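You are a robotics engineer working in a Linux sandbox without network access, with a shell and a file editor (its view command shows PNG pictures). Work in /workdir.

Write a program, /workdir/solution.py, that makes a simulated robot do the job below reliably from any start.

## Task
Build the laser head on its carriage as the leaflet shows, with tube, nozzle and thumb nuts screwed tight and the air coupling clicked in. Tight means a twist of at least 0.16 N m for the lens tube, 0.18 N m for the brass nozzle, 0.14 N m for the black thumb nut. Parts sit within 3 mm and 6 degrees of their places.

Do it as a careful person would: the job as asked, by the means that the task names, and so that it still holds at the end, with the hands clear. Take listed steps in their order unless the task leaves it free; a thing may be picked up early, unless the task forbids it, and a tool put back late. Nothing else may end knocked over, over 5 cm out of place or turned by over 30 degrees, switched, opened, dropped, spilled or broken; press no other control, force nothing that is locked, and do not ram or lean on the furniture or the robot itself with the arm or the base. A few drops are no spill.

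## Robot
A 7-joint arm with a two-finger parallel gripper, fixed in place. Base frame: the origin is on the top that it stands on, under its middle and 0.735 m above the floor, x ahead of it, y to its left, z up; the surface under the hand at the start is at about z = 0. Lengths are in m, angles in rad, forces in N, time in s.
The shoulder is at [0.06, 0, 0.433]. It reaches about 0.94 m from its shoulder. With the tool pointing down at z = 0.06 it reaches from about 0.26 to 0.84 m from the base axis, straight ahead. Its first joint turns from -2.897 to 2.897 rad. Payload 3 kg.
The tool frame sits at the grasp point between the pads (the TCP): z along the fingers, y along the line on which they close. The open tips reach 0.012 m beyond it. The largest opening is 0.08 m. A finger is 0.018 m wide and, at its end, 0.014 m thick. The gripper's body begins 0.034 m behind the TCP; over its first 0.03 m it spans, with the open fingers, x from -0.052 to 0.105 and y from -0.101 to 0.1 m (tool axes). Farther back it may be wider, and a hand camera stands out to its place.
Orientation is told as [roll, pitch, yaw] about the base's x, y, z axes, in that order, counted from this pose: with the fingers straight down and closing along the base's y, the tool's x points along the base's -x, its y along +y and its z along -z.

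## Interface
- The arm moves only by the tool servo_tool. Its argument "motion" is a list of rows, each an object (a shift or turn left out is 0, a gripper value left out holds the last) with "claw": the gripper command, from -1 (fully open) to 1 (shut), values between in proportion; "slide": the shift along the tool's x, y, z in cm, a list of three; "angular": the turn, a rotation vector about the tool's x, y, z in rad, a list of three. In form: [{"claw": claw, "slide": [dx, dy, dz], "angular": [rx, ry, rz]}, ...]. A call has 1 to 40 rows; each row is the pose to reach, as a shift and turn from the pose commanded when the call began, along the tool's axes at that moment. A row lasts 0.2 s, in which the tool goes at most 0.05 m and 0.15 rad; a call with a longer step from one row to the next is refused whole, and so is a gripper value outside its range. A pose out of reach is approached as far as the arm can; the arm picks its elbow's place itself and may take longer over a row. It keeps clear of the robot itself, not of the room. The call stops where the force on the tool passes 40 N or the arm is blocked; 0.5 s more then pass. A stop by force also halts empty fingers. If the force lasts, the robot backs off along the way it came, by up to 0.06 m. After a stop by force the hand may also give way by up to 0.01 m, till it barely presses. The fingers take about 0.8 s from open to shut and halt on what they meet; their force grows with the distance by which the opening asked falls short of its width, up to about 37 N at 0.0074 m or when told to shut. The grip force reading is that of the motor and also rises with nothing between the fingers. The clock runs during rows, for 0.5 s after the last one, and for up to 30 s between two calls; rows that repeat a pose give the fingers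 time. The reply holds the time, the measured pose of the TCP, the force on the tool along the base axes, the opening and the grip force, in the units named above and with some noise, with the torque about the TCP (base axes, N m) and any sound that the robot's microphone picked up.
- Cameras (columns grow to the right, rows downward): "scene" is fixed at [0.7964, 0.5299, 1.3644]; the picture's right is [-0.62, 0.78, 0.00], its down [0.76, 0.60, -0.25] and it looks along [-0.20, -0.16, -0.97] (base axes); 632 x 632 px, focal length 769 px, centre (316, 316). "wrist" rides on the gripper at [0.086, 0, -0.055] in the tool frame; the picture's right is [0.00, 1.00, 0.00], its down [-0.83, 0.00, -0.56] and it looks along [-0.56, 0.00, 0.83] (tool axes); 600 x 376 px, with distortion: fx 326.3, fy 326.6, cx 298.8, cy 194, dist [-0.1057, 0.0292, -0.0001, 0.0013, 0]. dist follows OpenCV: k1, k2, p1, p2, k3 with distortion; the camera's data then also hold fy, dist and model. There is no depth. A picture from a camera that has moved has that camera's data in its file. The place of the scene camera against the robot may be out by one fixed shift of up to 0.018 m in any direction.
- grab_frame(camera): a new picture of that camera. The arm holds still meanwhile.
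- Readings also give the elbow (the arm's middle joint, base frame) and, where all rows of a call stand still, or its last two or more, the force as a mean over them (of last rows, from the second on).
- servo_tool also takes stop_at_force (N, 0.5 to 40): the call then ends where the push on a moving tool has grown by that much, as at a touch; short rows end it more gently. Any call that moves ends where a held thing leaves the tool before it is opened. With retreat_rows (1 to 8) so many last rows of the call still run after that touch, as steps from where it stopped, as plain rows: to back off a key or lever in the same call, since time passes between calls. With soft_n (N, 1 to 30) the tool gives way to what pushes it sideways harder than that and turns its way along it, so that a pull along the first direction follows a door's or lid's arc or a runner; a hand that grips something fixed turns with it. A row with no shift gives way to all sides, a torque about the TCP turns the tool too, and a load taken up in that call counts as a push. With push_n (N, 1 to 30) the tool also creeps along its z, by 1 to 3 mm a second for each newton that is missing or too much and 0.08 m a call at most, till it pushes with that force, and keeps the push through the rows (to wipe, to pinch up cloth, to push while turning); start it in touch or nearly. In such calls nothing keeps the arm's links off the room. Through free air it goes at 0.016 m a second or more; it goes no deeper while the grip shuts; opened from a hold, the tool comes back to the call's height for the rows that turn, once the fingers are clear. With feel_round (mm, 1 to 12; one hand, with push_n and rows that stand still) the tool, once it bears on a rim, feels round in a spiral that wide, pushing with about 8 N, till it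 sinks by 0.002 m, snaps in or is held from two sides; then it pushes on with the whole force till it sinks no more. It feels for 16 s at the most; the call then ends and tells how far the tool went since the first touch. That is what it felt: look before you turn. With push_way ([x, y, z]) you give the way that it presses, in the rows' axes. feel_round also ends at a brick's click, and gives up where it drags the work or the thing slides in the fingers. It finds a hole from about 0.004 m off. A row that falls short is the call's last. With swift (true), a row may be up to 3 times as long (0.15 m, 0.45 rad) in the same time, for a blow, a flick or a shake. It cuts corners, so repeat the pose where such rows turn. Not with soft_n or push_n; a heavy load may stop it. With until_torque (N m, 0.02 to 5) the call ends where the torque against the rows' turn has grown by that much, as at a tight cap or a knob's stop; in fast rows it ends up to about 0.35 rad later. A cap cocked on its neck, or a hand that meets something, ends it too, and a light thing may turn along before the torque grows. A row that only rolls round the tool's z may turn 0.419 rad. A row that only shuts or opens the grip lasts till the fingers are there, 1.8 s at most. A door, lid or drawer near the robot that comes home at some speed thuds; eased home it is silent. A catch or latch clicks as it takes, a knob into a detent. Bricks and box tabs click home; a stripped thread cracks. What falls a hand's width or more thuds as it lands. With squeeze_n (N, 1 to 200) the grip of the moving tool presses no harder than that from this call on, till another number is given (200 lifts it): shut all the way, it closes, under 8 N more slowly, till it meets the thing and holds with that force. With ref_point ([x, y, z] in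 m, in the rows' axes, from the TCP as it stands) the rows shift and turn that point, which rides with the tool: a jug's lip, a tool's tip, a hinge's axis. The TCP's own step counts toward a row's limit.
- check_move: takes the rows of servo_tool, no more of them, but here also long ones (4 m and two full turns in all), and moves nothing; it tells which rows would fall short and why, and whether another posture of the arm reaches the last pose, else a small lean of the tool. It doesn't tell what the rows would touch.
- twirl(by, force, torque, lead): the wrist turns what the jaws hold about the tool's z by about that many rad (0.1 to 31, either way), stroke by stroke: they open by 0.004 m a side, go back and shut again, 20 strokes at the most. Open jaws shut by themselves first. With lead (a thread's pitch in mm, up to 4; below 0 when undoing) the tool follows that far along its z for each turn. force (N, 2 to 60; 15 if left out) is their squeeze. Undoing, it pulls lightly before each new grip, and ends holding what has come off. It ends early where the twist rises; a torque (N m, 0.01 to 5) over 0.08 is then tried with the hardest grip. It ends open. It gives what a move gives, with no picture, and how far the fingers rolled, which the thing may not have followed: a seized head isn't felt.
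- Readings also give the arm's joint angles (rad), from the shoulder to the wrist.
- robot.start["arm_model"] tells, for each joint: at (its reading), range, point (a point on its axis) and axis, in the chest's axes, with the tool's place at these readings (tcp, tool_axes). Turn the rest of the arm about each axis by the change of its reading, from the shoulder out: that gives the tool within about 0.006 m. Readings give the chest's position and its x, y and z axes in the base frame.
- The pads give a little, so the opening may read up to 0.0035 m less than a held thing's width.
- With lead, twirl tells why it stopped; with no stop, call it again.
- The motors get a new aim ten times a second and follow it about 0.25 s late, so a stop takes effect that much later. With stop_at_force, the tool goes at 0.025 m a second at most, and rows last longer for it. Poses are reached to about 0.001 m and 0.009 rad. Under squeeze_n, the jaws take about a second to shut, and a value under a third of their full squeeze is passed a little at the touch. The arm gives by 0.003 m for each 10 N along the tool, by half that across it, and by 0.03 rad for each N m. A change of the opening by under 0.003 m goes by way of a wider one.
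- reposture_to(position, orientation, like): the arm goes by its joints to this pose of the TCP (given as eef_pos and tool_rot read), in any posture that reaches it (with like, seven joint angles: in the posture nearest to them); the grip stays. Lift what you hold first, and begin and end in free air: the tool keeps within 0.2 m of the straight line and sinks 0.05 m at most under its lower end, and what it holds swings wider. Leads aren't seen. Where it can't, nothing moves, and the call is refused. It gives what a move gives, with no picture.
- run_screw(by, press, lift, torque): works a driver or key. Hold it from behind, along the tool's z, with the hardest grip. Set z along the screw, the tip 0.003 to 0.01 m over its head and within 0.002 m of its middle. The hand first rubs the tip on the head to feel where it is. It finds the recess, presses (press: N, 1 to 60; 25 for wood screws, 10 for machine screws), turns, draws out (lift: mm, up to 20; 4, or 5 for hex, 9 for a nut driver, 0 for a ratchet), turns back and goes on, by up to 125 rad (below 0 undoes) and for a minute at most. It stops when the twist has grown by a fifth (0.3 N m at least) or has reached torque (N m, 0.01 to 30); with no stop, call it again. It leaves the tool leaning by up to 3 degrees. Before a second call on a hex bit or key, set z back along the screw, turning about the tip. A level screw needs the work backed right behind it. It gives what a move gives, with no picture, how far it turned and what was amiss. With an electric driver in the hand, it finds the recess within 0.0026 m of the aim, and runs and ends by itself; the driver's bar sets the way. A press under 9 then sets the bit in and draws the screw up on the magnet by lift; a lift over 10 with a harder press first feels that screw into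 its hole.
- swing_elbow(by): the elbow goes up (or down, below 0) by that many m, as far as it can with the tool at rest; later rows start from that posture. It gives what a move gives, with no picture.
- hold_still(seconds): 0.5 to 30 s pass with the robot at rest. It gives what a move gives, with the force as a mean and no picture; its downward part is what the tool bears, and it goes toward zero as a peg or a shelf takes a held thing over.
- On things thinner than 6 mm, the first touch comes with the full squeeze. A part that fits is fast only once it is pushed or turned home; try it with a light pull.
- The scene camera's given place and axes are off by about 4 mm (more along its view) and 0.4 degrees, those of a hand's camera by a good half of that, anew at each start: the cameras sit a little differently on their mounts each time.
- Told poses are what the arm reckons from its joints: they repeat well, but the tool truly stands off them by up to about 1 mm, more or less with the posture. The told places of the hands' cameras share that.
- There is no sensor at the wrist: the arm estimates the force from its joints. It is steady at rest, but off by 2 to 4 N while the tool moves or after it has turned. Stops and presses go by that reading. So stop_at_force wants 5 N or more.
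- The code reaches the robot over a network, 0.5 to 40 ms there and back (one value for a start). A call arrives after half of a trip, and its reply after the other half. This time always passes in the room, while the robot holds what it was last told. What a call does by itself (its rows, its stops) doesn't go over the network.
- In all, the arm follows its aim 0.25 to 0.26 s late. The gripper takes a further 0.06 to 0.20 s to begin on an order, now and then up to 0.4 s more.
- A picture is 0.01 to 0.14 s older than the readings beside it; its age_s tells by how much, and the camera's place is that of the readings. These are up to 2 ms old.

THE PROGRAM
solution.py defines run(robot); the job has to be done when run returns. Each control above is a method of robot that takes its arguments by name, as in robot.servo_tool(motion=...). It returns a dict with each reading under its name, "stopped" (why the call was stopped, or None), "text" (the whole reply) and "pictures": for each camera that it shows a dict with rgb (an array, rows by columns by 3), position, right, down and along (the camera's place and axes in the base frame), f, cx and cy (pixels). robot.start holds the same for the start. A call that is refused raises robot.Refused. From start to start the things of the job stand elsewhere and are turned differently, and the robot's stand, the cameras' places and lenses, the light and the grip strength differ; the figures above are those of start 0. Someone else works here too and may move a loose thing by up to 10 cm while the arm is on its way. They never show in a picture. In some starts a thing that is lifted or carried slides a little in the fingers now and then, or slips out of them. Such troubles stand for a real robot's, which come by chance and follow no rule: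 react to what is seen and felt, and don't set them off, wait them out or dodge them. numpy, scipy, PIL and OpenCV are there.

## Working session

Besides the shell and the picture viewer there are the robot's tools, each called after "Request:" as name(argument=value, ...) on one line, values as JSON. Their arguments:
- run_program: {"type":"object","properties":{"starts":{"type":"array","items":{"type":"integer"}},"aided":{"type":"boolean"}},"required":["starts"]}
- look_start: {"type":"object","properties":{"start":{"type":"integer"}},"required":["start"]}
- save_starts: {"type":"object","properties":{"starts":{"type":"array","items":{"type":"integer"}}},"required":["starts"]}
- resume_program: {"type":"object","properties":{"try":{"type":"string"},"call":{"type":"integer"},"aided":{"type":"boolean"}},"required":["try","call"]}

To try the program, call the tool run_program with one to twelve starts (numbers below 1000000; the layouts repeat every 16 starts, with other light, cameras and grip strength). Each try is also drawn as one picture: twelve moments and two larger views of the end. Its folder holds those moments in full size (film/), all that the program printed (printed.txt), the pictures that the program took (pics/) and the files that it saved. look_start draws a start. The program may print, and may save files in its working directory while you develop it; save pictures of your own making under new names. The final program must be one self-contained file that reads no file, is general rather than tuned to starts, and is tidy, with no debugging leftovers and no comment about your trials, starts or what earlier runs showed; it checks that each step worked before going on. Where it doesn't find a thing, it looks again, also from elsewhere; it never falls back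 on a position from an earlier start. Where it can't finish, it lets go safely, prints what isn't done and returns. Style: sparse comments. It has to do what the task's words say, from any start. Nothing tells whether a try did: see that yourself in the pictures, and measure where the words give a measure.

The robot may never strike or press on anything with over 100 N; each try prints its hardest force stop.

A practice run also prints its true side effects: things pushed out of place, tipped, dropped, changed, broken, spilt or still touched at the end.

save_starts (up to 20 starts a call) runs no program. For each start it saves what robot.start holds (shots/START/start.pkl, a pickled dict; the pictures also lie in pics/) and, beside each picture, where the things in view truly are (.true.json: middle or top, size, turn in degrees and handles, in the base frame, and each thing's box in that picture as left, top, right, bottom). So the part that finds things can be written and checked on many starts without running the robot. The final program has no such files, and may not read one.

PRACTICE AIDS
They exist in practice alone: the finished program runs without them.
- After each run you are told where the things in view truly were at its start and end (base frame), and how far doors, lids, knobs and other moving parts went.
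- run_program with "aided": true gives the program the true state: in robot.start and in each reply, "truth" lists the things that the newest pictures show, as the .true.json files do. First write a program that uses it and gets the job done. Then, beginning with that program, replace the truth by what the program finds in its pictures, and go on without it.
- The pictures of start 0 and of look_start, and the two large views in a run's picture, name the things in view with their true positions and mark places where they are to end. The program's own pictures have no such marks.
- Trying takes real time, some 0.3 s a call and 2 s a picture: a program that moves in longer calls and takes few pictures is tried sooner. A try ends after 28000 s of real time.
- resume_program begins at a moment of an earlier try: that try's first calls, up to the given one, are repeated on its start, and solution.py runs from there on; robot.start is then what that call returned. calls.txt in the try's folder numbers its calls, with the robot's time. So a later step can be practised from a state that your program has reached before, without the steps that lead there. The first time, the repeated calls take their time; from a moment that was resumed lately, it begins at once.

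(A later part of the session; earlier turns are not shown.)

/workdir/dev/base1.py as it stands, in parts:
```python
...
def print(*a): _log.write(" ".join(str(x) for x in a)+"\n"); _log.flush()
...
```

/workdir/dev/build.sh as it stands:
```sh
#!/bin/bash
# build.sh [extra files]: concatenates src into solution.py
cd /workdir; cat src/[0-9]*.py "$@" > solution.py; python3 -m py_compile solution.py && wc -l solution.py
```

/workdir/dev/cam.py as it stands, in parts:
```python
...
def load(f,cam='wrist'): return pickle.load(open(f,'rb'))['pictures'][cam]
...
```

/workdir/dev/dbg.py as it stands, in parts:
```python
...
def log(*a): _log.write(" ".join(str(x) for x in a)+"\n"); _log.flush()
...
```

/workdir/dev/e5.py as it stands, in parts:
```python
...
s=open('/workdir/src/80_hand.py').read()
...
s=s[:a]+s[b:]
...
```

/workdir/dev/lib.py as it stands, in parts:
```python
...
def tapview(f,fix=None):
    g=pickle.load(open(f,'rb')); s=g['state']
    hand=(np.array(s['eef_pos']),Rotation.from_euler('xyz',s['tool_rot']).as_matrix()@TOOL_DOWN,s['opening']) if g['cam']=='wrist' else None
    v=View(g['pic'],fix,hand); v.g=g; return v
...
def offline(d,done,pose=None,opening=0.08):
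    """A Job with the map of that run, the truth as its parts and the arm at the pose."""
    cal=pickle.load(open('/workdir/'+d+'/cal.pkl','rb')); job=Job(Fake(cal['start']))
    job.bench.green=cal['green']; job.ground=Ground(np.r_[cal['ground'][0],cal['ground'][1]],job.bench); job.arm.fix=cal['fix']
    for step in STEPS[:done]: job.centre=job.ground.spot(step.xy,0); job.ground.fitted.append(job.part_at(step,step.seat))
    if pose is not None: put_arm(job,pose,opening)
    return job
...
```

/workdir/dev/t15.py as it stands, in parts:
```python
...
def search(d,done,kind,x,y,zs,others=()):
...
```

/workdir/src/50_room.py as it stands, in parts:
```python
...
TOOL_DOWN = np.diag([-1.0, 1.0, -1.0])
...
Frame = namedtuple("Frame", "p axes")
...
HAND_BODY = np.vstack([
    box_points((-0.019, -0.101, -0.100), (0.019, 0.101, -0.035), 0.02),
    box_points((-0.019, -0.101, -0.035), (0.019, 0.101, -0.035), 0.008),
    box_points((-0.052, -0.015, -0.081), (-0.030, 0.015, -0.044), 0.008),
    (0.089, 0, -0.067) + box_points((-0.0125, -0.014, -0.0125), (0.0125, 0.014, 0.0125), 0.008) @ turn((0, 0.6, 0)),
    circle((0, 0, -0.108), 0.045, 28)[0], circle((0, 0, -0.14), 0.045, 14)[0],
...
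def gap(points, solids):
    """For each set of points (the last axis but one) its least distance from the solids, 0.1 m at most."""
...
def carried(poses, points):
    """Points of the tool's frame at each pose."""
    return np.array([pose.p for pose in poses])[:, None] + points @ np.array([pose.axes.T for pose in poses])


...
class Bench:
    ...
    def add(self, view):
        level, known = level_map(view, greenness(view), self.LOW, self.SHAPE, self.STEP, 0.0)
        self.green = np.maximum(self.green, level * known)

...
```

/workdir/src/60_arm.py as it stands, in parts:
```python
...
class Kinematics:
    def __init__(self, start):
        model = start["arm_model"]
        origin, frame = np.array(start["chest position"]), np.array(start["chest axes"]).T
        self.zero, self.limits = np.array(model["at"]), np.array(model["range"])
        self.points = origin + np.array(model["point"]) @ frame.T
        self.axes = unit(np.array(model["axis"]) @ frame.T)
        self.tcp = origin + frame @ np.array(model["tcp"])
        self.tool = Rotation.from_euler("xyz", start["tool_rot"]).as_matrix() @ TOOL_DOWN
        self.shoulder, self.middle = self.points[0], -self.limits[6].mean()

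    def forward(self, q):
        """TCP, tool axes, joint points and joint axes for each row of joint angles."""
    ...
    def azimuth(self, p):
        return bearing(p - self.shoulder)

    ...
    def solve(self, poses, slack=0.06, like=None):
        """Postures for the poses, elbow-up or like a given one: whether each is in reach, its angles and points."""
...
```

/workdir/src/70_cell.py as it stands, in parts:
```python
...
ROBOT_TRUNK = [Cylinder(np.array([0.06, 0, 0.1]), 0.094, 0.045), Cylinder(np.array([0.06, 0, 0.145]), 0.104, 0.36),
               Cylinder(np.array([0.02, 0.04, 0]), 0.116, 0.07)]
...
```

View /workdir/v/a.png

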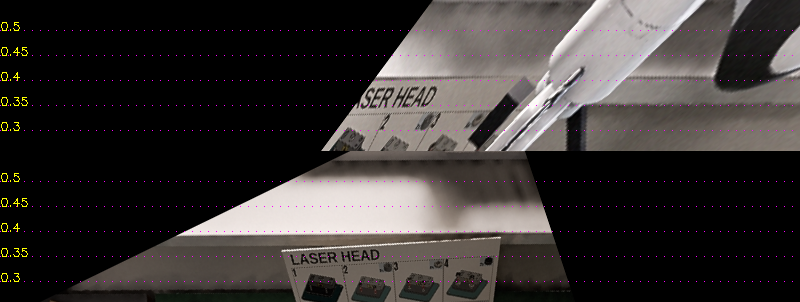

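```bash
cd /workdir/dev; cat > t34.py <<'E'
from lib import *
import re
seen=set(); OK=[]
for f in sorted(glob.glob('/workdir/runs/02*/log.txt')+glob.glob('/workdir/runs/01[5-9]*/log.txt')):
    q=None
    for l in open(f):
        m=re.search(r' q \[(.*?)\]',l)
        if l.startswith('  #') and m:
            q1=np.array(eval('['+m.group(1)+']'))
            if 'repos' in l and q is not None: OK.append(np.r_[q,q1])
            q=q1
        if 'REFUSED repos' in l:
            like=np.array(eval(re.search(r"'like': (\[.*?\])",l).group(1)))
            key=(f,tuple((like*1.5).round()))
            if key not in seen and like[0]<2: seen.add(key); print(f[-19:-8],'from',q,'to',like.round(1))
OK=np.array(OK); print(len(OK))
B=OK[np.abs(OK[:,9])>1.7]; print('ok ends with big q5:',sorted(set(map(tuple,B[:,9:].tolist()))))
print('largest changes',OK[np.argsort(-np.abs(OK[:,9]-OK[:,3]))[:6]][:,[3,4,5,9,10,11]])
E
python3 t34.py | cut -c1-900
```

```text
016_start17 from [1.  0.1 1.4 0.8 1.2 0.7] to [ 0.6  0.9 -0.5  1.7 -0.4  0.7  2. ]
016_start27 from [ 0.4  0.2  3.  -0.9  0.4  0.4] to [-0.3  0.4 -0.   3.  -0.8  0.3  0.3]
016_start31 from [ 0.6  0.   2.1 -0.1  0.4 -1.6] to [-0.2  0.2  0.4  3.  -1.1  0.2  0.5]
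021_start31 from [ 0.6  0.   2.1 -0.1  0.4 -1.6] to [-0.2  0.2  0.4  3.  -1.1  0.2  0.5]
022_start31 from [ 0.6  0.   2.1 -0.1  0.4 -1.6] to [-0.2  0.2  0.4  3.  -1.1  0.2  0.5]
022_start41 from [ 0.   0.3  2.5  1.3  0.4 -1.9] to [ 0.6 -0.6 -1.1  3.   2.1 -0.1 -3. ]
023_start57 from [ 0.3 -0.1  2.9 -0.9  0.1 -2.8] to [-1.1 -1.  -0.   3.  -0.   1.1 -2.6]
023_start57 from [-0.6 -0.1  3.  -0.1  0.8 -3.5] to [-1.1 -0.9 -0.   2.9 -0.1  1.3 -3.6]
023_start57 from [-0.9  0.   2.9  0.   1.2 -2.8] to [-0.9 -1.  -0.   2.9 -0.1  1.1 -2.6]
025_start54 from [ 0.6  0.   2.5 -0.   0.9  0. ] to [ 0.3  0.5  0.1  2.6  2.2  0.6 -3.2]
025_start54 from [ 0.6  0.   2.5 -0.   0.9  0. ] to [ 0.3  0.3  0.1  2.7  2.1  0.5 -3. ]
025_start54 from [ 0.6  0.   2.5 -0.   0.9  0. ] to [ 0.1  0.2  0.1  2.8  2.   0.6 -3. ]
025_start54 from [ 0.6  0.   2.5 -0.   0.9  0. ] to [ 0.4  0.1  0.1  2.8  2.   0.5 -2.8]
025_start54 from [ 0.6  0.   2.5 -0.   0.9  0. ] to [ 0.4 -0.2  0.1  2.9  1.7  0.5 -2.4]
025_start54 from [ 0.5  0.1  2.7  1.4  0.8 -0. ] to [ 0.6  0.5  0.   2.3  0.2  0.9 -3. ]
025_start54 from [ 0.5  0.1  2.7  1.4  0.8 -0. ] to [ 0.6  0.5  0.   2.3  0.2  1.  -3. ]
025_start54 from [-0.1  0.1  2.9  1.1  1.   0.4] to [ 1.9  0.8 -0.8  2.8  0.5 -0.   1.6]
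025_start54 from [-0.5  0.1  2.9  0.9  1.3  0.7] to [ 1.8  0.9 -0.7  2.8  0.3 -0.1  1.7]
025_start54 from [ 0.7 -0.   2.2 -0.3  1.2 -0.1] to [-0.9  0.5  0.1  2.6  2.5  0.5 -3.2]
025_start54 from [ 0.7 -0.   2.2 -0.3  1.2 -0.1] to [-1.   0.5  0.1  2.6  2.4  0.6 -3.2]
025_start54 from [ 0.5 -0.1  2.7 -2.   0.9  0.1] to [-0.3  0.5  0.1  2.6  1.7  0.6 -3.1]
025_start54 from [ 0.5 -0.1  2.7 -2.   0.9  0.1] to [-0.3  0.5  0.1  2.6  1.7  0.6 -3. ]
025_start54 from [ 0.5 -0.1  2.7 -2.   0.9  0.1] to [-0.3  0.4  0.1  2.7  1.6  0.6 -3. ]
025_start54 from [ 0.4 -0.1  2.7 -2.   0.8  0. ] to [-0.3  0.3  0.1  2.7  1.5  0.6 -2.9]
025_start54 from [-0.1 -0.2  2.9 -1.7  0.8 -0.5] to [-0.4 -0.5  0.1  2.9  0.9  0.9 -2.1]
025_start54 from [-0.1 -0.2  2.9 -1.7  0.8 -0.5] to [-0.8 -0.1  0.1  2.8  0.8  0.9 -2.6]
025_start54 from [0.9 0.  1.6 0.3 1.4 0.3] to [ 0.6  0.7  0.2  2.2  2.4  0.3 -2.9]
025_start54 from [0.9 0.  1.6 0.3 1.4 0.3] to [ 0.6  0.6  0.2  2.2  2.3  0.3 -2.9]
025_start54 from [0.9 0.  1.6 0.3 1.4 0.3] to [ 0.5  0.7  0.2  2.2  2.4  0.4 -2.9]
025_start54 from [0.9 0.  1.6 0.3 1.4 0.3] to [ 0.5  0.5  0.2  2.4  2.3  0.4 -2.9]
2237
ok ends with big q5: [(-2.7, 0.4, 0.1), (-2.6, -0.3, -0.6), (-2.6, 0.2, 0.1), (-2.6, 0.4, -0.1), (-2.6, 0.4, 0.0), (-2.6, 0.7, 0.1), (-2.6, 0.7, 0.2), (-2.5, 0.2, -0.3), (-2.5, 0.2, -0.2), (-2.5, 0.2, 0.4), (-2.5, 0.5, -0.0), (-2.5, 0.8, 0.1), (-2.4, -0.1, -1.0), (-2.4, 0.2, -0.4), (-2.4, 0.2, -0.3), (-2.4, 0.3, -0.1), (-2.3, -0.1, -0.9), (-2.3, 0.0, -1.3), (-2.3, 0.0, -1.2), (-2.3, 0.1, -0.5), (-2.3, 0.1, -0.4), (-2.3, 0.2, -0.1), (-2.3, 0.4, -0.3), (-2.3, 0.4, -0.1), (-2.3, 0.6, 0.0), (-2.3, 0.8, 0.0), (-2.2, -0.2, -1.2), (-2.2, -0.1, -1.2), (-2.2, -0.0, -1.2), (-2.2, 0.0, -0.7), (-2.2, 0.1, -0.5), (-2.2, 0.4, -0.1), (-2.2, 0.8, -0.1), (-2.2, 1.0, 0.2),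 (-2.1, -0.3, -0.9), (-2.1, -0.3, -0.8), (-2.1, -0.2, -1.3), (-2.1, -0.1, -1.3), (-2.1, -0.0, -1.1), (-2.1, 0.0, -1.0), (-2.1, -0.0, -0.8), (-2.1, 0.1, -0.7), (-2.1, 0.7, -0.3), (-2.1, 0.7, -0.1), (-2.1, 0.8, -0.1), (-2.0, -0.2, -1.4), (
largest changes [[-2.1  0.6 -0.2  1.2  0.6 -2.6]
 [-1.5  0.6  0.2  1.7 -0.  -2.2]
 [-2.1 -0.3 -0.9  0.9  0.1 -3.6]
 [-2.1 -0.3 -0.8  0.9  0.1 -3.6]
 [ 2.3  0.4 -2.9 -0.7 -0.3  1.5]
 [ 2.3  0.4 -2.9 -0.6 -0.3  1.4]]
```

```bash
cd /workdir/dev; cat > t35.py <<'E'
from lib import *
import re
job=offline('runs/025_start54',0); kin=job.arm.kin
def stats(a,b):
    tcp,ax,pts,_=kin.forward(np.linspace(a,b,30)); d=tcp[-1]-tcp[0]; t=np.clip((tcp-tcp[0])@d/max(d@d,1e-9),0,1)
    lean=np.arccos(np.clip(-ax[:,2,2],-1,1)); hand=carried(list(map(Frame,tcp,ax)),HAND_BODY)
    e,w=pts[:,3],pts[:,4]; s=np.clip(((hand-e[:,None])*(w-e)[:,None]).sum(-1)/((w-e)**2).sum(-1)[:,None],0,1)
    arm=np.linalg.norm(hand-e[:,None]-s[...,None]*(w-e)[:,None],axis=-1).min()
    return np.array([np.linalg.norm(tcp-tcp[0]-t[:,None]*d,axis=1).max(),tcp[[0,-1],2].min()-tcp[:,2].min(),lean.max(),lean.max()-lean[[0,-1]].max(),hand[...,2].min(),arm,gap(hand,ROBOT_TRUNK).min(),np.abs(b-a).max()])
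OK=[];seen=set()
for f in sorted(glob.glob('/workdir/runs/02[345]*/log.txt')):
    Q=None
    for l in open(f):
        m=re.match(r'  #(\d+) (\w+) .*? \[(.*?)\] \[(.*?)\] F .* q \[(.*?)\]',l)
        if m:
            p,r,q=(np.array([float(x) for x in m.group(k).split(',')]) for k in (3,4,5))
            st=(Frame(p,Rotation.from_euler('xyz',r).as_matrix()@TOOL_DOWN),np.r_[kin.azimuth(p),q])
            if m.group(2)=='repos' and Q is not None and np.abs(Q[1]-st[1]).max()>2.2: OK.append(stats(*kin.solve([Q[0],st[0]],0,[Q[1],st[1]])[1]))
            Q=st
        if 'REFUSED repos' in l:
            like=np.array(eval(re.search(r"'like': (\[.*?\])",l).group(1))); key=(f,tuple((like*1.2).round()))
            if key not in seen and len([k for k in seen if k[0]==f])<14: seen.add(key); print(f[-11:-8],stats(kin.solve([Q[0]],0,[Q[1]])[1][0],like).round(2))
OK=np.array(OK); print(len(OK),'dev sink lean dlean handz forearm trunk dq'); print(np.percentile(OK,[0,5,50,95,100],axis=0).round(2))
E
python3 t35.py
```

```text
t57 [0.1  0.   0.   0.   0.1  0.08 0.1  1.41]
t57 [0.1  0.   0.   0.   0.1  0.08 0.1  1.41]
t57 [0.1  0.   0.   0.   0.1  0.08 0.1  1.41]
t57 [0.1  0.   0.   0.   0.1  0.08 0.1  1.41]
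t57 [0.1  0.   0.   0.   0.1  0.08 0.1  1.75]
t57 [0.1  0.   0.   0.   0.1  0.07 0.1  2.38]
t57 [0.1  0.   0.   0.   0.1  0.08 0.1  2.64]
t57 [0.1  0.   0.35 0.   0.09 0.08 0.1  1.5 ]
t57 [0.03 0.   0.35 0.   0.14 0.08 0.1  2.02]
t57 [0.04 0.01 0.3  0.   0.15 0.08 0.02 1.1 ]
t57 [0.22 0.   0.55 0.   0.21 0.08 0.07 2.4 ]
t57 [0.28 0.   0.3  0.   0.17 0.07 0.1  1.65]
t57 [0.13 0.   0.33 0.03 0.16 0.08 0.1  2.64]
t57 [0.14 0.   0.3  0.   0.17 0.08 0.1  1.37]
t54 [0.03 0.   0.9  0.   0.02 0.08 0.1  3.18]
t54 [0.03 0.   0.9  0.   0.03 0.08 0.1  3.07]
t54 [0.04 0.   0.9  0.   0.03 0.08 0.08 3.12]
t54 [0.04 0.   0.9  0.   0.05 0.08 0.1  2.79]
t54 [0.04 0.   0.9  0.   0.05 0.08 0.06 2.85]
t54 [0.   0.   0.9  0.   0.03 0.08 0.09 2.98]
t54 [0.11 0.03 0.9  0.   0.07 0.07 0.04 2.12]
t54 [0.08 0.01 0.9  0.   0.07 0.07 0.07 2.1 ]
t54 [0.1  0.   0.9  0.   0.02 0.08 0.1  3.07]
t54 [0.11 0.   0.9  0.   0.03 0.08 0.07 3.7 ]
t54 [0.1  0.01 0.9  0.   0.03 0.08 0.07 3.57]
t54 [0.09 0.01 0.9  0.   0.05 0.08 0.07 3.45]
t54 [0.08 0.   0.9  0.   0.11 0.08 0.08 3.22]
t54 [0.07 0.02 0.9  0.   0.21 0.08 0.08 2.89]
53 dev sink lean dlean handz forearm trunk dq
[[0.   0.   0.   0.   0.04 0.07 0.   2.19]
 [0.   0.   0.   0.   0.05 0.07 0.02 2.28]
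 [0.04 0.   0.37 0.   0.12 0.08 0.1  2.7 ]
 [0.23 0.   0.9  0.27 0.25 0.08 0.1  3.83]
 [0.26 0.01 0.9  0.44 0.36 0.08 0.1  4.88]]
```

```bash
cd /workdir; sed -n '72,76p' runs/025_start54/calls.txt | cut -c1-100; cat > dev/exp.py <<'E'

def run(robot):
    import pickle
    kin=Kinematics(START); a=np.array(robot.start['joint angles']); np.set_printoptions(precision=2,suppress=True)
    b=np.array([0.294377130025083, 0.5146403789040018, 0.08991190269353348, 2.622352061929673, 2.238347863010039, 0.5810619897707503, -3.179801155837824])
    def go(q,like=True):
        tcp,ax,_,_=kin.forward(q[None])
        try:
            r=robot.reposture_to(position=tcp[0].tolist(),orientation=Rotation.from_matrix(ax[0]@TOOL_DOWN).as_euler('xyz').tolist(),**(dict(like=q.tolist()) if like else {}))
            print('ok',q,np.array(r['joint angles']),r['stopped']); return True
        except robot.Refused as e: print('refused',q,e)
    print(a); go(b); go((a+b)/2); go(b); go(a)
    for t in (0.25,0.5,0.75,1): go(a+t*(b-a))
E
python3 - <<'E'
import pickle
s=pickle.load(open('/workdir/runs/025_start54/cal.pkl','rb'))['start']
open('/workdir/dev/cfg2.py','w').write('START='+repr({k:s[k] for k in ('arm_model','chest position','chest axes','tool_rot')})+'\n')
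E
dev/build.sh dev/cfg2.py dev/exp.py
```

```text
72 146.9 s servo_tool
73 149.6 s servo_tool
74 157.2 s reposture_to
75 160.3 s servo_tool
76 162.8 s servo_tool
1978 solution.py
```

```bash
cd /workdir && wc -l src/*.py && cat src/10_base.py src/50_room.py src/60_arm.py
```

```text
   83 src/10_base.py
  150 src/20_view.py
  133 src/30_carriage.py
   96 src/40_parts.py
  246 src/45_find.py
  151 src/50_room.py
  162 src/60_arm.py
  368 src/70_cell.py
  369 src/80_hand.py
  206 src/90_job.py
 1964 total
"""Builds the laser head on its carriage in the order that the leaflet shows."""
from collections import namedtuple
from contextlib import suppress
from functools import lru_cache
from itertools import chain, compress, cycle

import cv2
import numpy as np
from scipy import ndimage, optimize
from scipy.sparse import csgraph
from scipy.spatial.transform import Rotation

MM = 0.001
UP = np.array([0.0, 0.0, 1.0])


# ---------------------------------------------------------------- geometry

def unit(v):
    return v / np.maximum(np.linalg.norm(v, axis=-1, keepdims=True), 1e-12)


def wrap(angle):
    return (angle + np.pi) % (2 * np.pi) - np.pi


def turn(vector):
    return cv2.Rodrigues(np.asarray(vector, float))[0]


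def turn_z(angle):
    c, s = np.cos(angle), np.sin(angle)
    return np.array([[c, -s, 0], [s, c, 0], [0, 0, 1.0]])


def heading(angle):
    return np.array([np.cos(angle), np.sin(angle), 0.0])


def bearing(v):
    return float(np.arctan2(v[1], v[0]))


def at_height(p, z):
    return np.array([p[0], p[1], z])


def apart(a, b):
    return float(np.hypot(a[0] - b[0], a[1] - b[1]))


def circle(centre, radius, count):
    """Points and tangents of a level circle."""
    a = (np.arange(count) + 0.5) * 2 * np.pi / count
    out = np.c_[np.cos(a), np.sin(a), 0 * a]
    return np.asarray(centre) + radius * out, np.c_[-out[:, 1], out[:, 0], 0 * a]


def along_edges(corners, step, closed=True):
    """Points and tangents along a polygon."""
    corners = np.asarray(corners, float)
    ends = np.roll(corners, -1, 0) if closed else corners[1:]
    points, tangents = [], []
    for a, b in zip(corners, ends):
        n = max(1, int(np.linalg.norm(b - a) / step))
        points.append(a + np.outer((np.arange(n) + 0.5) / n, b - a))
        tangents.append(np.tile(unit(b - a), (n, 1)))
    return np.vstack(points), np.vstack(tangents)


def octagon(x, y0, y1, cut, z):
    return np.array([[-x + cut, y0, z], [x - cut, y0, z], [x, y0 + cut, z], [x, y1 - cut, z],
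                     [x - cut, y1, z], [-x + cut, y1, z], [-x, y1 - cut, z], [-x, y0 + cut, z]])


def behind_box(points, eye, low, high):
    """Which points the box hides from the eye."""
    d = eye - points
    d = np.where(np.abs(d) < 1e-9, 1e-9, d)
    a, b = (np.asarray(low) - points) / d, (np.asarray(high) - points) / d
    enter, leave = np.minimum(a, b).max(-1), np.maximum(a, b).min(-1)
    return (enter < leave) & (leave > 1e-3) & (enter < 1)


# ---------------------------------------------------------------- the hand among its obstacles

TOOL_DOWN = np.diag([-1.0, 1.0, -1.0])
TIP = 0.012


class Pose:
    """A place of the TCP; yaw turns the tool about the vertical, tilt then raises its camera side."""

    def __init__(self, p, yaw, tilt=0.0):
        self.p, self.yaw, self.tilt = np.array(p, float), float(yaw), float(tilt)
        self.axes = turn_z(yaw) @ turn((0, tilt, 0)) @ TOOL_DOWN

    def shifted(self, by):
        return Pose(self.p + by, self.yaw, self.tilt)

    def at(self, p):
        return Pose(p, self.yaw, self.tilt)

    def back(self, distance):
        return self.shifted(-distance * self.axes[:, 2])

    def like(self, other):
        return np.allclose(self.p, other.p, atol=0.004) and np.allclose(self.axes, other.axes, atol=0.03)


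Frame = namedtuple("Frame", "p axes")


def between(a, b, pace):
    """Poses on the straight line from a to b; longer moves start and end gently."""
    yaw_by = wrap(b.yaw - a.yaw)
    count = int(np.ceil(max(np.linalg.norm(b.p - a.p) / pace, np.hypot(yaw_by, b.tilt - a.tilt) / 0.1, 1)))
    shares = np.arange(1, count + 1) / count
    if count > 1:
        shares = np.r_[0.4 / count, shares[:-1], 1 - 0.35 / count, 1]
    return [Pose(a.p + t * (b.p - a.p), a.yaw + t * yaw_by, a.tilt + t * (b.tilt - a.tilt)) for t in shares]


def box_points(low, high, step):
    """Points on the faces of a box."""
    axes = [np.linspace(a, b, int(np.ceil((b - a) / step)) + 1) for a, b in zip(low, high)]
    points = np.stack(np.meshgrid(*axes), -1).reshape(-1, 3)
    return points[(np.isclose(points, low) | np.isclose(points, high)).any(1)]


HAND_BODY = np.vstack([
    box_points((-0.019, -0.101, -0.100), (0.019, 0.101, -0.035), 0.02),
    box_points((-0.019, -0.101, -0.035), (0.019, 0.101, -0.035), 0.008),
    box_points((-0.052, -0.015, -0.081), (-0.030, 0.015, -0.044), 0.008),
    (0.089, 0, -0.067) + box_points((-0.0125, -0.014, -0.0125), (0.0125, 0.014, 0.0125), 0.008) @ turn((0, 0.6, 0)),
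    circle((0, 0, -0.108), 0.045, 28)[0], circle((0, 0, -0.14), 0.045, 14)[0],
    box_points((-0.02, -0.086, -0.135), (0.03, -0.05, -0.108), 0.03)])
FINGER = np.vstack([box_points((-0.009, 0, -0.006), (0.009, 0.014, TIP), 0.006),
                    box_points((-0.010, 0.010, -0.020), (0.010, 0.021, -0.016), 0.01),
                    box_points((-0.0105, 0.010, -0.034), (0.0105, 0.027, -0.026), 0.01)])


def finger_points(opening):
    one = FINGER + (0, opening / 2, 0)
    return np.vstack([one, one * (1, -1, 1)])


class Box:
    def __init__(self, origin, axes, low, high):
        low, high = np.array(low, float), np.array(high, float)
        self.middle, self.axes, self.half = origin + axes @ (low + high) / 2, axes, (high - low) / 2
        self.radius = float(np.linalg.norm(self.half))

    def distance(self, points):
        d = np.abs((points - self.middle) @ self.axes) - self.half
        return np.linalg.norm(np.maximum(d, 0), axis=-1) + np.minimum(d.max(-1), 0)

    def hides(self, points, eye):
        return behind_box((points - self.middle) @ self.axes, (eye - self.middle) @ self.axes, -self.half, self.half)


class Cylinder:
    def __init__(self, foot, radius, height, axis=UP):
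        self.middle, self.axis, self.half = foot + axis * height / 2, axis, np.array([radius, height / 2])
        self.radius = float(np.linalg.norm(self.half))

    def distance(self, points):
        rel = points - self.middle
        lengthwise = rel @ self.axis
        across = np.linalg.norm(rel - lengthwise[..., None] * self.axis, axis=-1)
        d = np.stack([across, np.abs(lengthwise)], -1) - self.half
        return np.linalg.norm(np.maximum(d, 0), axis=-1) + np.minimum(d.max(-1), 0)


def gap(points, solids):
    """For each set of points (the last axis but one) its least distance from the solids, 0.1 m at most."""
    middle = points.mean(-2)
    reach = np.linalg.norm(points - middle[..., None, :], axis=-1).max(-1)
    least = np.full(points.shape[:-2], 0.1)
    for solid in solids:
        near = solid.distance(middle) - reach < least
        if near.any():
            least[near] = np.minimum(least[near], solid.distance(points[near]).min(-1))
    return least


def carried(poses, points):
    """Points of the tool's frame at each pose."""
    return np.array([pose.p for pose in poses])[:, None] + points @ np.array([pose.axes.T for pose in poses])


LEAFLET_WIDTH, LEAFLET_LENGTH, LEAFLET_LEAN = 0.42, 0.305, 0.49


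def greenness(view):
    """How much each pixel looks like the bench, in light or shade."""
    tint = tints(cv2.GaussianBlur(view.light, (0, 0), 1.0)) - bench_tint(view)
    return (np.clip((0.5 - tint[..., 0]) / 0.2, 0, 1) * np.clip((0.55 - np.abs(tint[..., 1])) / 0.2, 0, 1)
            * np.clip(tint[..., 2] + 3.5, 0, 1)).astype(np.float32)


class Bench:
    """A map of where the bare bench has been seen."""
    LOW, SHAPE, STEP = np.array([-0.3, -1.0]), (350, 500), 0.004

    def __init__(self):
        self.green = np.zeros(self.SHAPE[::-1], np.float32)

    def add(self, view):
        level, known = level_map(view, greenness(view), self.LOW, self.SHAPE, self.STEP, 0.0)
        self.green = np.maximum(self.green, level * known)

    def at(self, points):
        cells = (np.asarray(points)[..., :2] - self.LOW) / self.STEP
        flat = cells.reshape(-1, 2)
        values = ndimage.map_coordinates(self.green, flat.T[::-1], order=1)
        return values.reshape(cells.shape[:-1])

    def find_leaflet(self, origin, axes):
        """The middle of the leaflet's foot behind the carriage, its axes, and how well it shows."""
        row = np.linspace(-0.2, 0.2, 21)
        inside = np.array([[x, y, 0] for x in row for y in (0.006, 0.016)])
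        before = np.array([[x, y, 0] for x in row for y in (-0.006, -0.016)])
        beside = np.array([[s * x, y, 0] for s in (-1, 1) for x in (0.222, 0.235) for y in (0.004, 0.012)])
        feet = np.array([[x, y, 0] for x in np.arange(-0.25, 0.25, 0.008) for y in np.arange(0.09, 0.33, 0.004)])
        feet, best = origin + feet @ axes.T, (-9.0, None, None)
        for yaw in np.radians(np.arange(-16, 17, 2)):
            frame = axes @ turn_z(yaw)
            a, b, c = (self.at(feet[:, None] + z @ frame.T).mean(1) for z in (inside, before, beside))
            score = b - a + 0.25 * c
            if score.max() > best[0]:
                best = (float(score.max()), feet[score.argmax()], frame)
        return best[1], best[2], best[0]


# ---------------------------------------------------------------- the arm

class Trouble(Exception):
    """A step did not work."""


class Kinematics:
    def __init__(self, start):
        model = start["arm_model"]
        origin, frame = np.array(start["chest position"]), np.array(start["chest axes"]).T
        self.zero, self.limits = np.array(model["at"]), np.array(model["range"])
        self.points = origin + np.array(model["point"]) @ frame.T
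        self.axes = unit(np.array(model["axis"]) @ frame.T)
        self.tcp = origin + frame @ np.array(model["tcp"])
        self.tool = Rotation.from_euler("xyz", start["tool_rot"]).as_matrix() @ TOOL_DOWN
        self.shoulder, self.middle = self.points[0], -self.limits[6].mean()

    def forward(self, q):
        """TCP, tool axes, joint points and joint axes for each row of joint angles."""
        frame, shift = np.tile(np.eye(3), (len(q), 1, 1)), np.zeros((len(q), 3))
        points, axes = [], []
        for k in range(7):
            points.append(shift + frame @ self.points[k])
            axes.append(frame @ self.axes[k])
            frame = frame @ Rotation.from_rotvec(np.outer(q[:, k] - self.zero[k], self.axes[k])).as_matrix()
            shift = points[-1] - frame @ self.points[k]
        return shift + frame @ self.tcp, frame @ self.tool, np.stack(points, 1), np.stack(axes, 1)

    def azimuth(self, p):
        return bearing(p - self.shoulder)

    def twist(self, pose):
        """The tool's yaw against the arm's direction, as the last joint has to give it."""
        return self.middle + wrap(pose.yaw - self.azimuth(pose.p) - self.middle)

    def strain(self, pose):
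        """Grows from 0 as the last joint nears its stops."""
        return 8 * max(0.0, abs(self.twist(pose) - self.middle) - 2.5)

    def solve(self, poses, slack=0.06, like=None):
        """Postures for the poses, elbow-up or like a given one: whether each is in reach, its angles and points."""
        goal, goal_axes = np.array([pose.p for pose in poses]), np.array([pose.axes for pose in poses])
        q = [[self.azimuth(pose.p), 0.6, 0, 2.0, 0, 0.6, -self.twist(pose)] for pose in poses] if like is None else like
        low, high = self.limits[:, 0] + slack, self.limits[:, 1] - slack
        low[3] = 0.6
        for _ in range(40):
            q = np.clip(q, low, high)
            tcp, tool, points, axes = self.forward(q)
            miss = np.c_[goal - tcp, 0.3 * Rotation.from_matrix(goal_axes @ tool.transpose(0, 2, 1)).as_rotvec()]
            if np.abs(miss).max() < 2e-4:
                break
            slope = np.concatenate([np.cross(axes, tcp[:, None] - points), 0.3 * axes], 2)
            mobility = np.tile([1, 1, 0.15, 1, 1, 1, 1], (len(q), 1))
            for _ in range(2):
                free = slope * mobility[..., None]
                square = free.transpose(0, 2, 1) @ free + 1e-5 * np.eye(6)
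                step = (free @ np.linalg.solve(square, miss[..., None]))[..., 0] * mobility
                mobility = mobility * ~((q <= low) & (step < 0) | (q >= high) & (step > 0))
            q = q + step / np.maximum(1, np.abs(step).max(1, keepdims=True) / 0.3)
        return np.abs(miss).max(1) < 8e-4, q, points

    @staticmethod
    def link_gap(points, solids):
        """The distance of the forearm and wrist from the solids and from the bench."""
        elbow, wrist, flange = points[:, 3], points[:, 4], points[:, 6]
        least = np.full(len(points), 0.1)
        balls = [(wrist, 0.085), (flange, 0.06)] + [(wrist + t * (elbow - wrist), 0.075) for t in (0.25, 0.5, 0.75)]
        for middle, radius in balls:
            least = np.minimum(least, middle[:, 2] - radius)
            for solid in solids:
                least = np.minimum(least, solid.distance(middle) - radius)
        return least


class Arm:
    """Moves the tool and keeps track of the pose that it was last told."""

    def __init__(self, robot):
        self.robot, self.state = robot, robot.start
        self.kin = Kinematics(robot.start)
        self.fix = np.zeros(6)
        self.resync()

    @property
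    def tcp(self):
        return np.array(self.state["eef_pos"], float)

    @property
    def axes(self):
        return Rotation.from_euler("xyz", self.state["tool_rot"]).as_matrix() @ TOOL_DOWN

    @property
    def opening(self):
        return float(self.state["opening"])

    @property
    def pose(self):
        """The told pose, without any roll."""
        level = self.aim_axes @ TOOL_DOWN
        yaw = bearing(level[:, 1]) - np.pi / 2
        tilt = float(np.arctan2(-level[2, 0], level[2, 2]))
        return Pose(self.aim, yaw, tilt if abs(tilt) > 0.03 else 0.0)

    def effort(self, pose):
        return 0.3 * abs(self.kin.twist(pose) - self.kin.twist(self.pose)) + self.kin.strain(pose)

    def resync(self):
        self.aim, self.aim_axes = self.tcp, self.axes

    def call(self, name, **arguments):
        try:
            self.state = getattr(self.robot, name)(**arguments)
        except self.robot.Refused as refusal:
            raise Trouble(f"{name} was refused ({refusal})") from refusal
        return self.state

    def arrived(self, goal):
        if self.state["stopped"] or "out of reach" in self.state["text"] or np.linalg.norm(self.tcp - goal.p) > 0.008:
            self.resync()
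            return False
        self.aim, self.aim_axes = goal.p.copy(), goal.axes
        return True

    def move(self, goal, pace=0.03, **options):
        """Goes straight to the goal, so far in each row; True if it got there."""
        poses = between(self.pose, goal, pace)
        for first in range(0, len(poses), 40):
            some = poses[first:first + 40]
            rows = [{"slide": ((pose.p - self.aim) @ self.aim_axes * 100).tolist(),
                     "angular": Rotation.from_matrix(self.aim_axes.T @ pose.axes).as_rotvec().tolist()}
                    for pose in some]
            self.call("servo_tool", motion=rows, **options)
            if not self.arrived(some[-1]):
                return False
        return True

    def swing(self, goal, posture):
        """Goes to the goal by the joints, which all turn evenly; True if it got there."""
        orientation = Rotation.from_matrix(goal.axes @ TOOL_DOWN).as_euler("xyz")
        try:
            self.call("reposture_to", position=goal.p.tolist(), orientation=orientation.tolist(), like=posture.tolist())
        except Trouble:
            return False
        return self.arrived(goal)

    def feel(self, goal, force=5.0, pace=0.002):
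        """Goes slowly toward the goal; True if it touched something on the way."""
        return not self.move(goal, pace, stop_at_force=force)

    def press(self, force, rows, **options):
        self.call("servo_tool", motion=[{}] * rows, push_n=force, **options)
        self.resync()
        return self.state["text"]

    def jaws(self, opening, **options):
        self.call("servo_tool", motion=[{"claw": float(np.clip(1 - opening / 0.04, -1, 1))}], **options)

    def look(self):
        picture = self.robot.grab_frame(camera="wrist")["pictures"]["wrist"]
        return View(picture, self.fix, (self.tcp, self.axes, self.opening))
```

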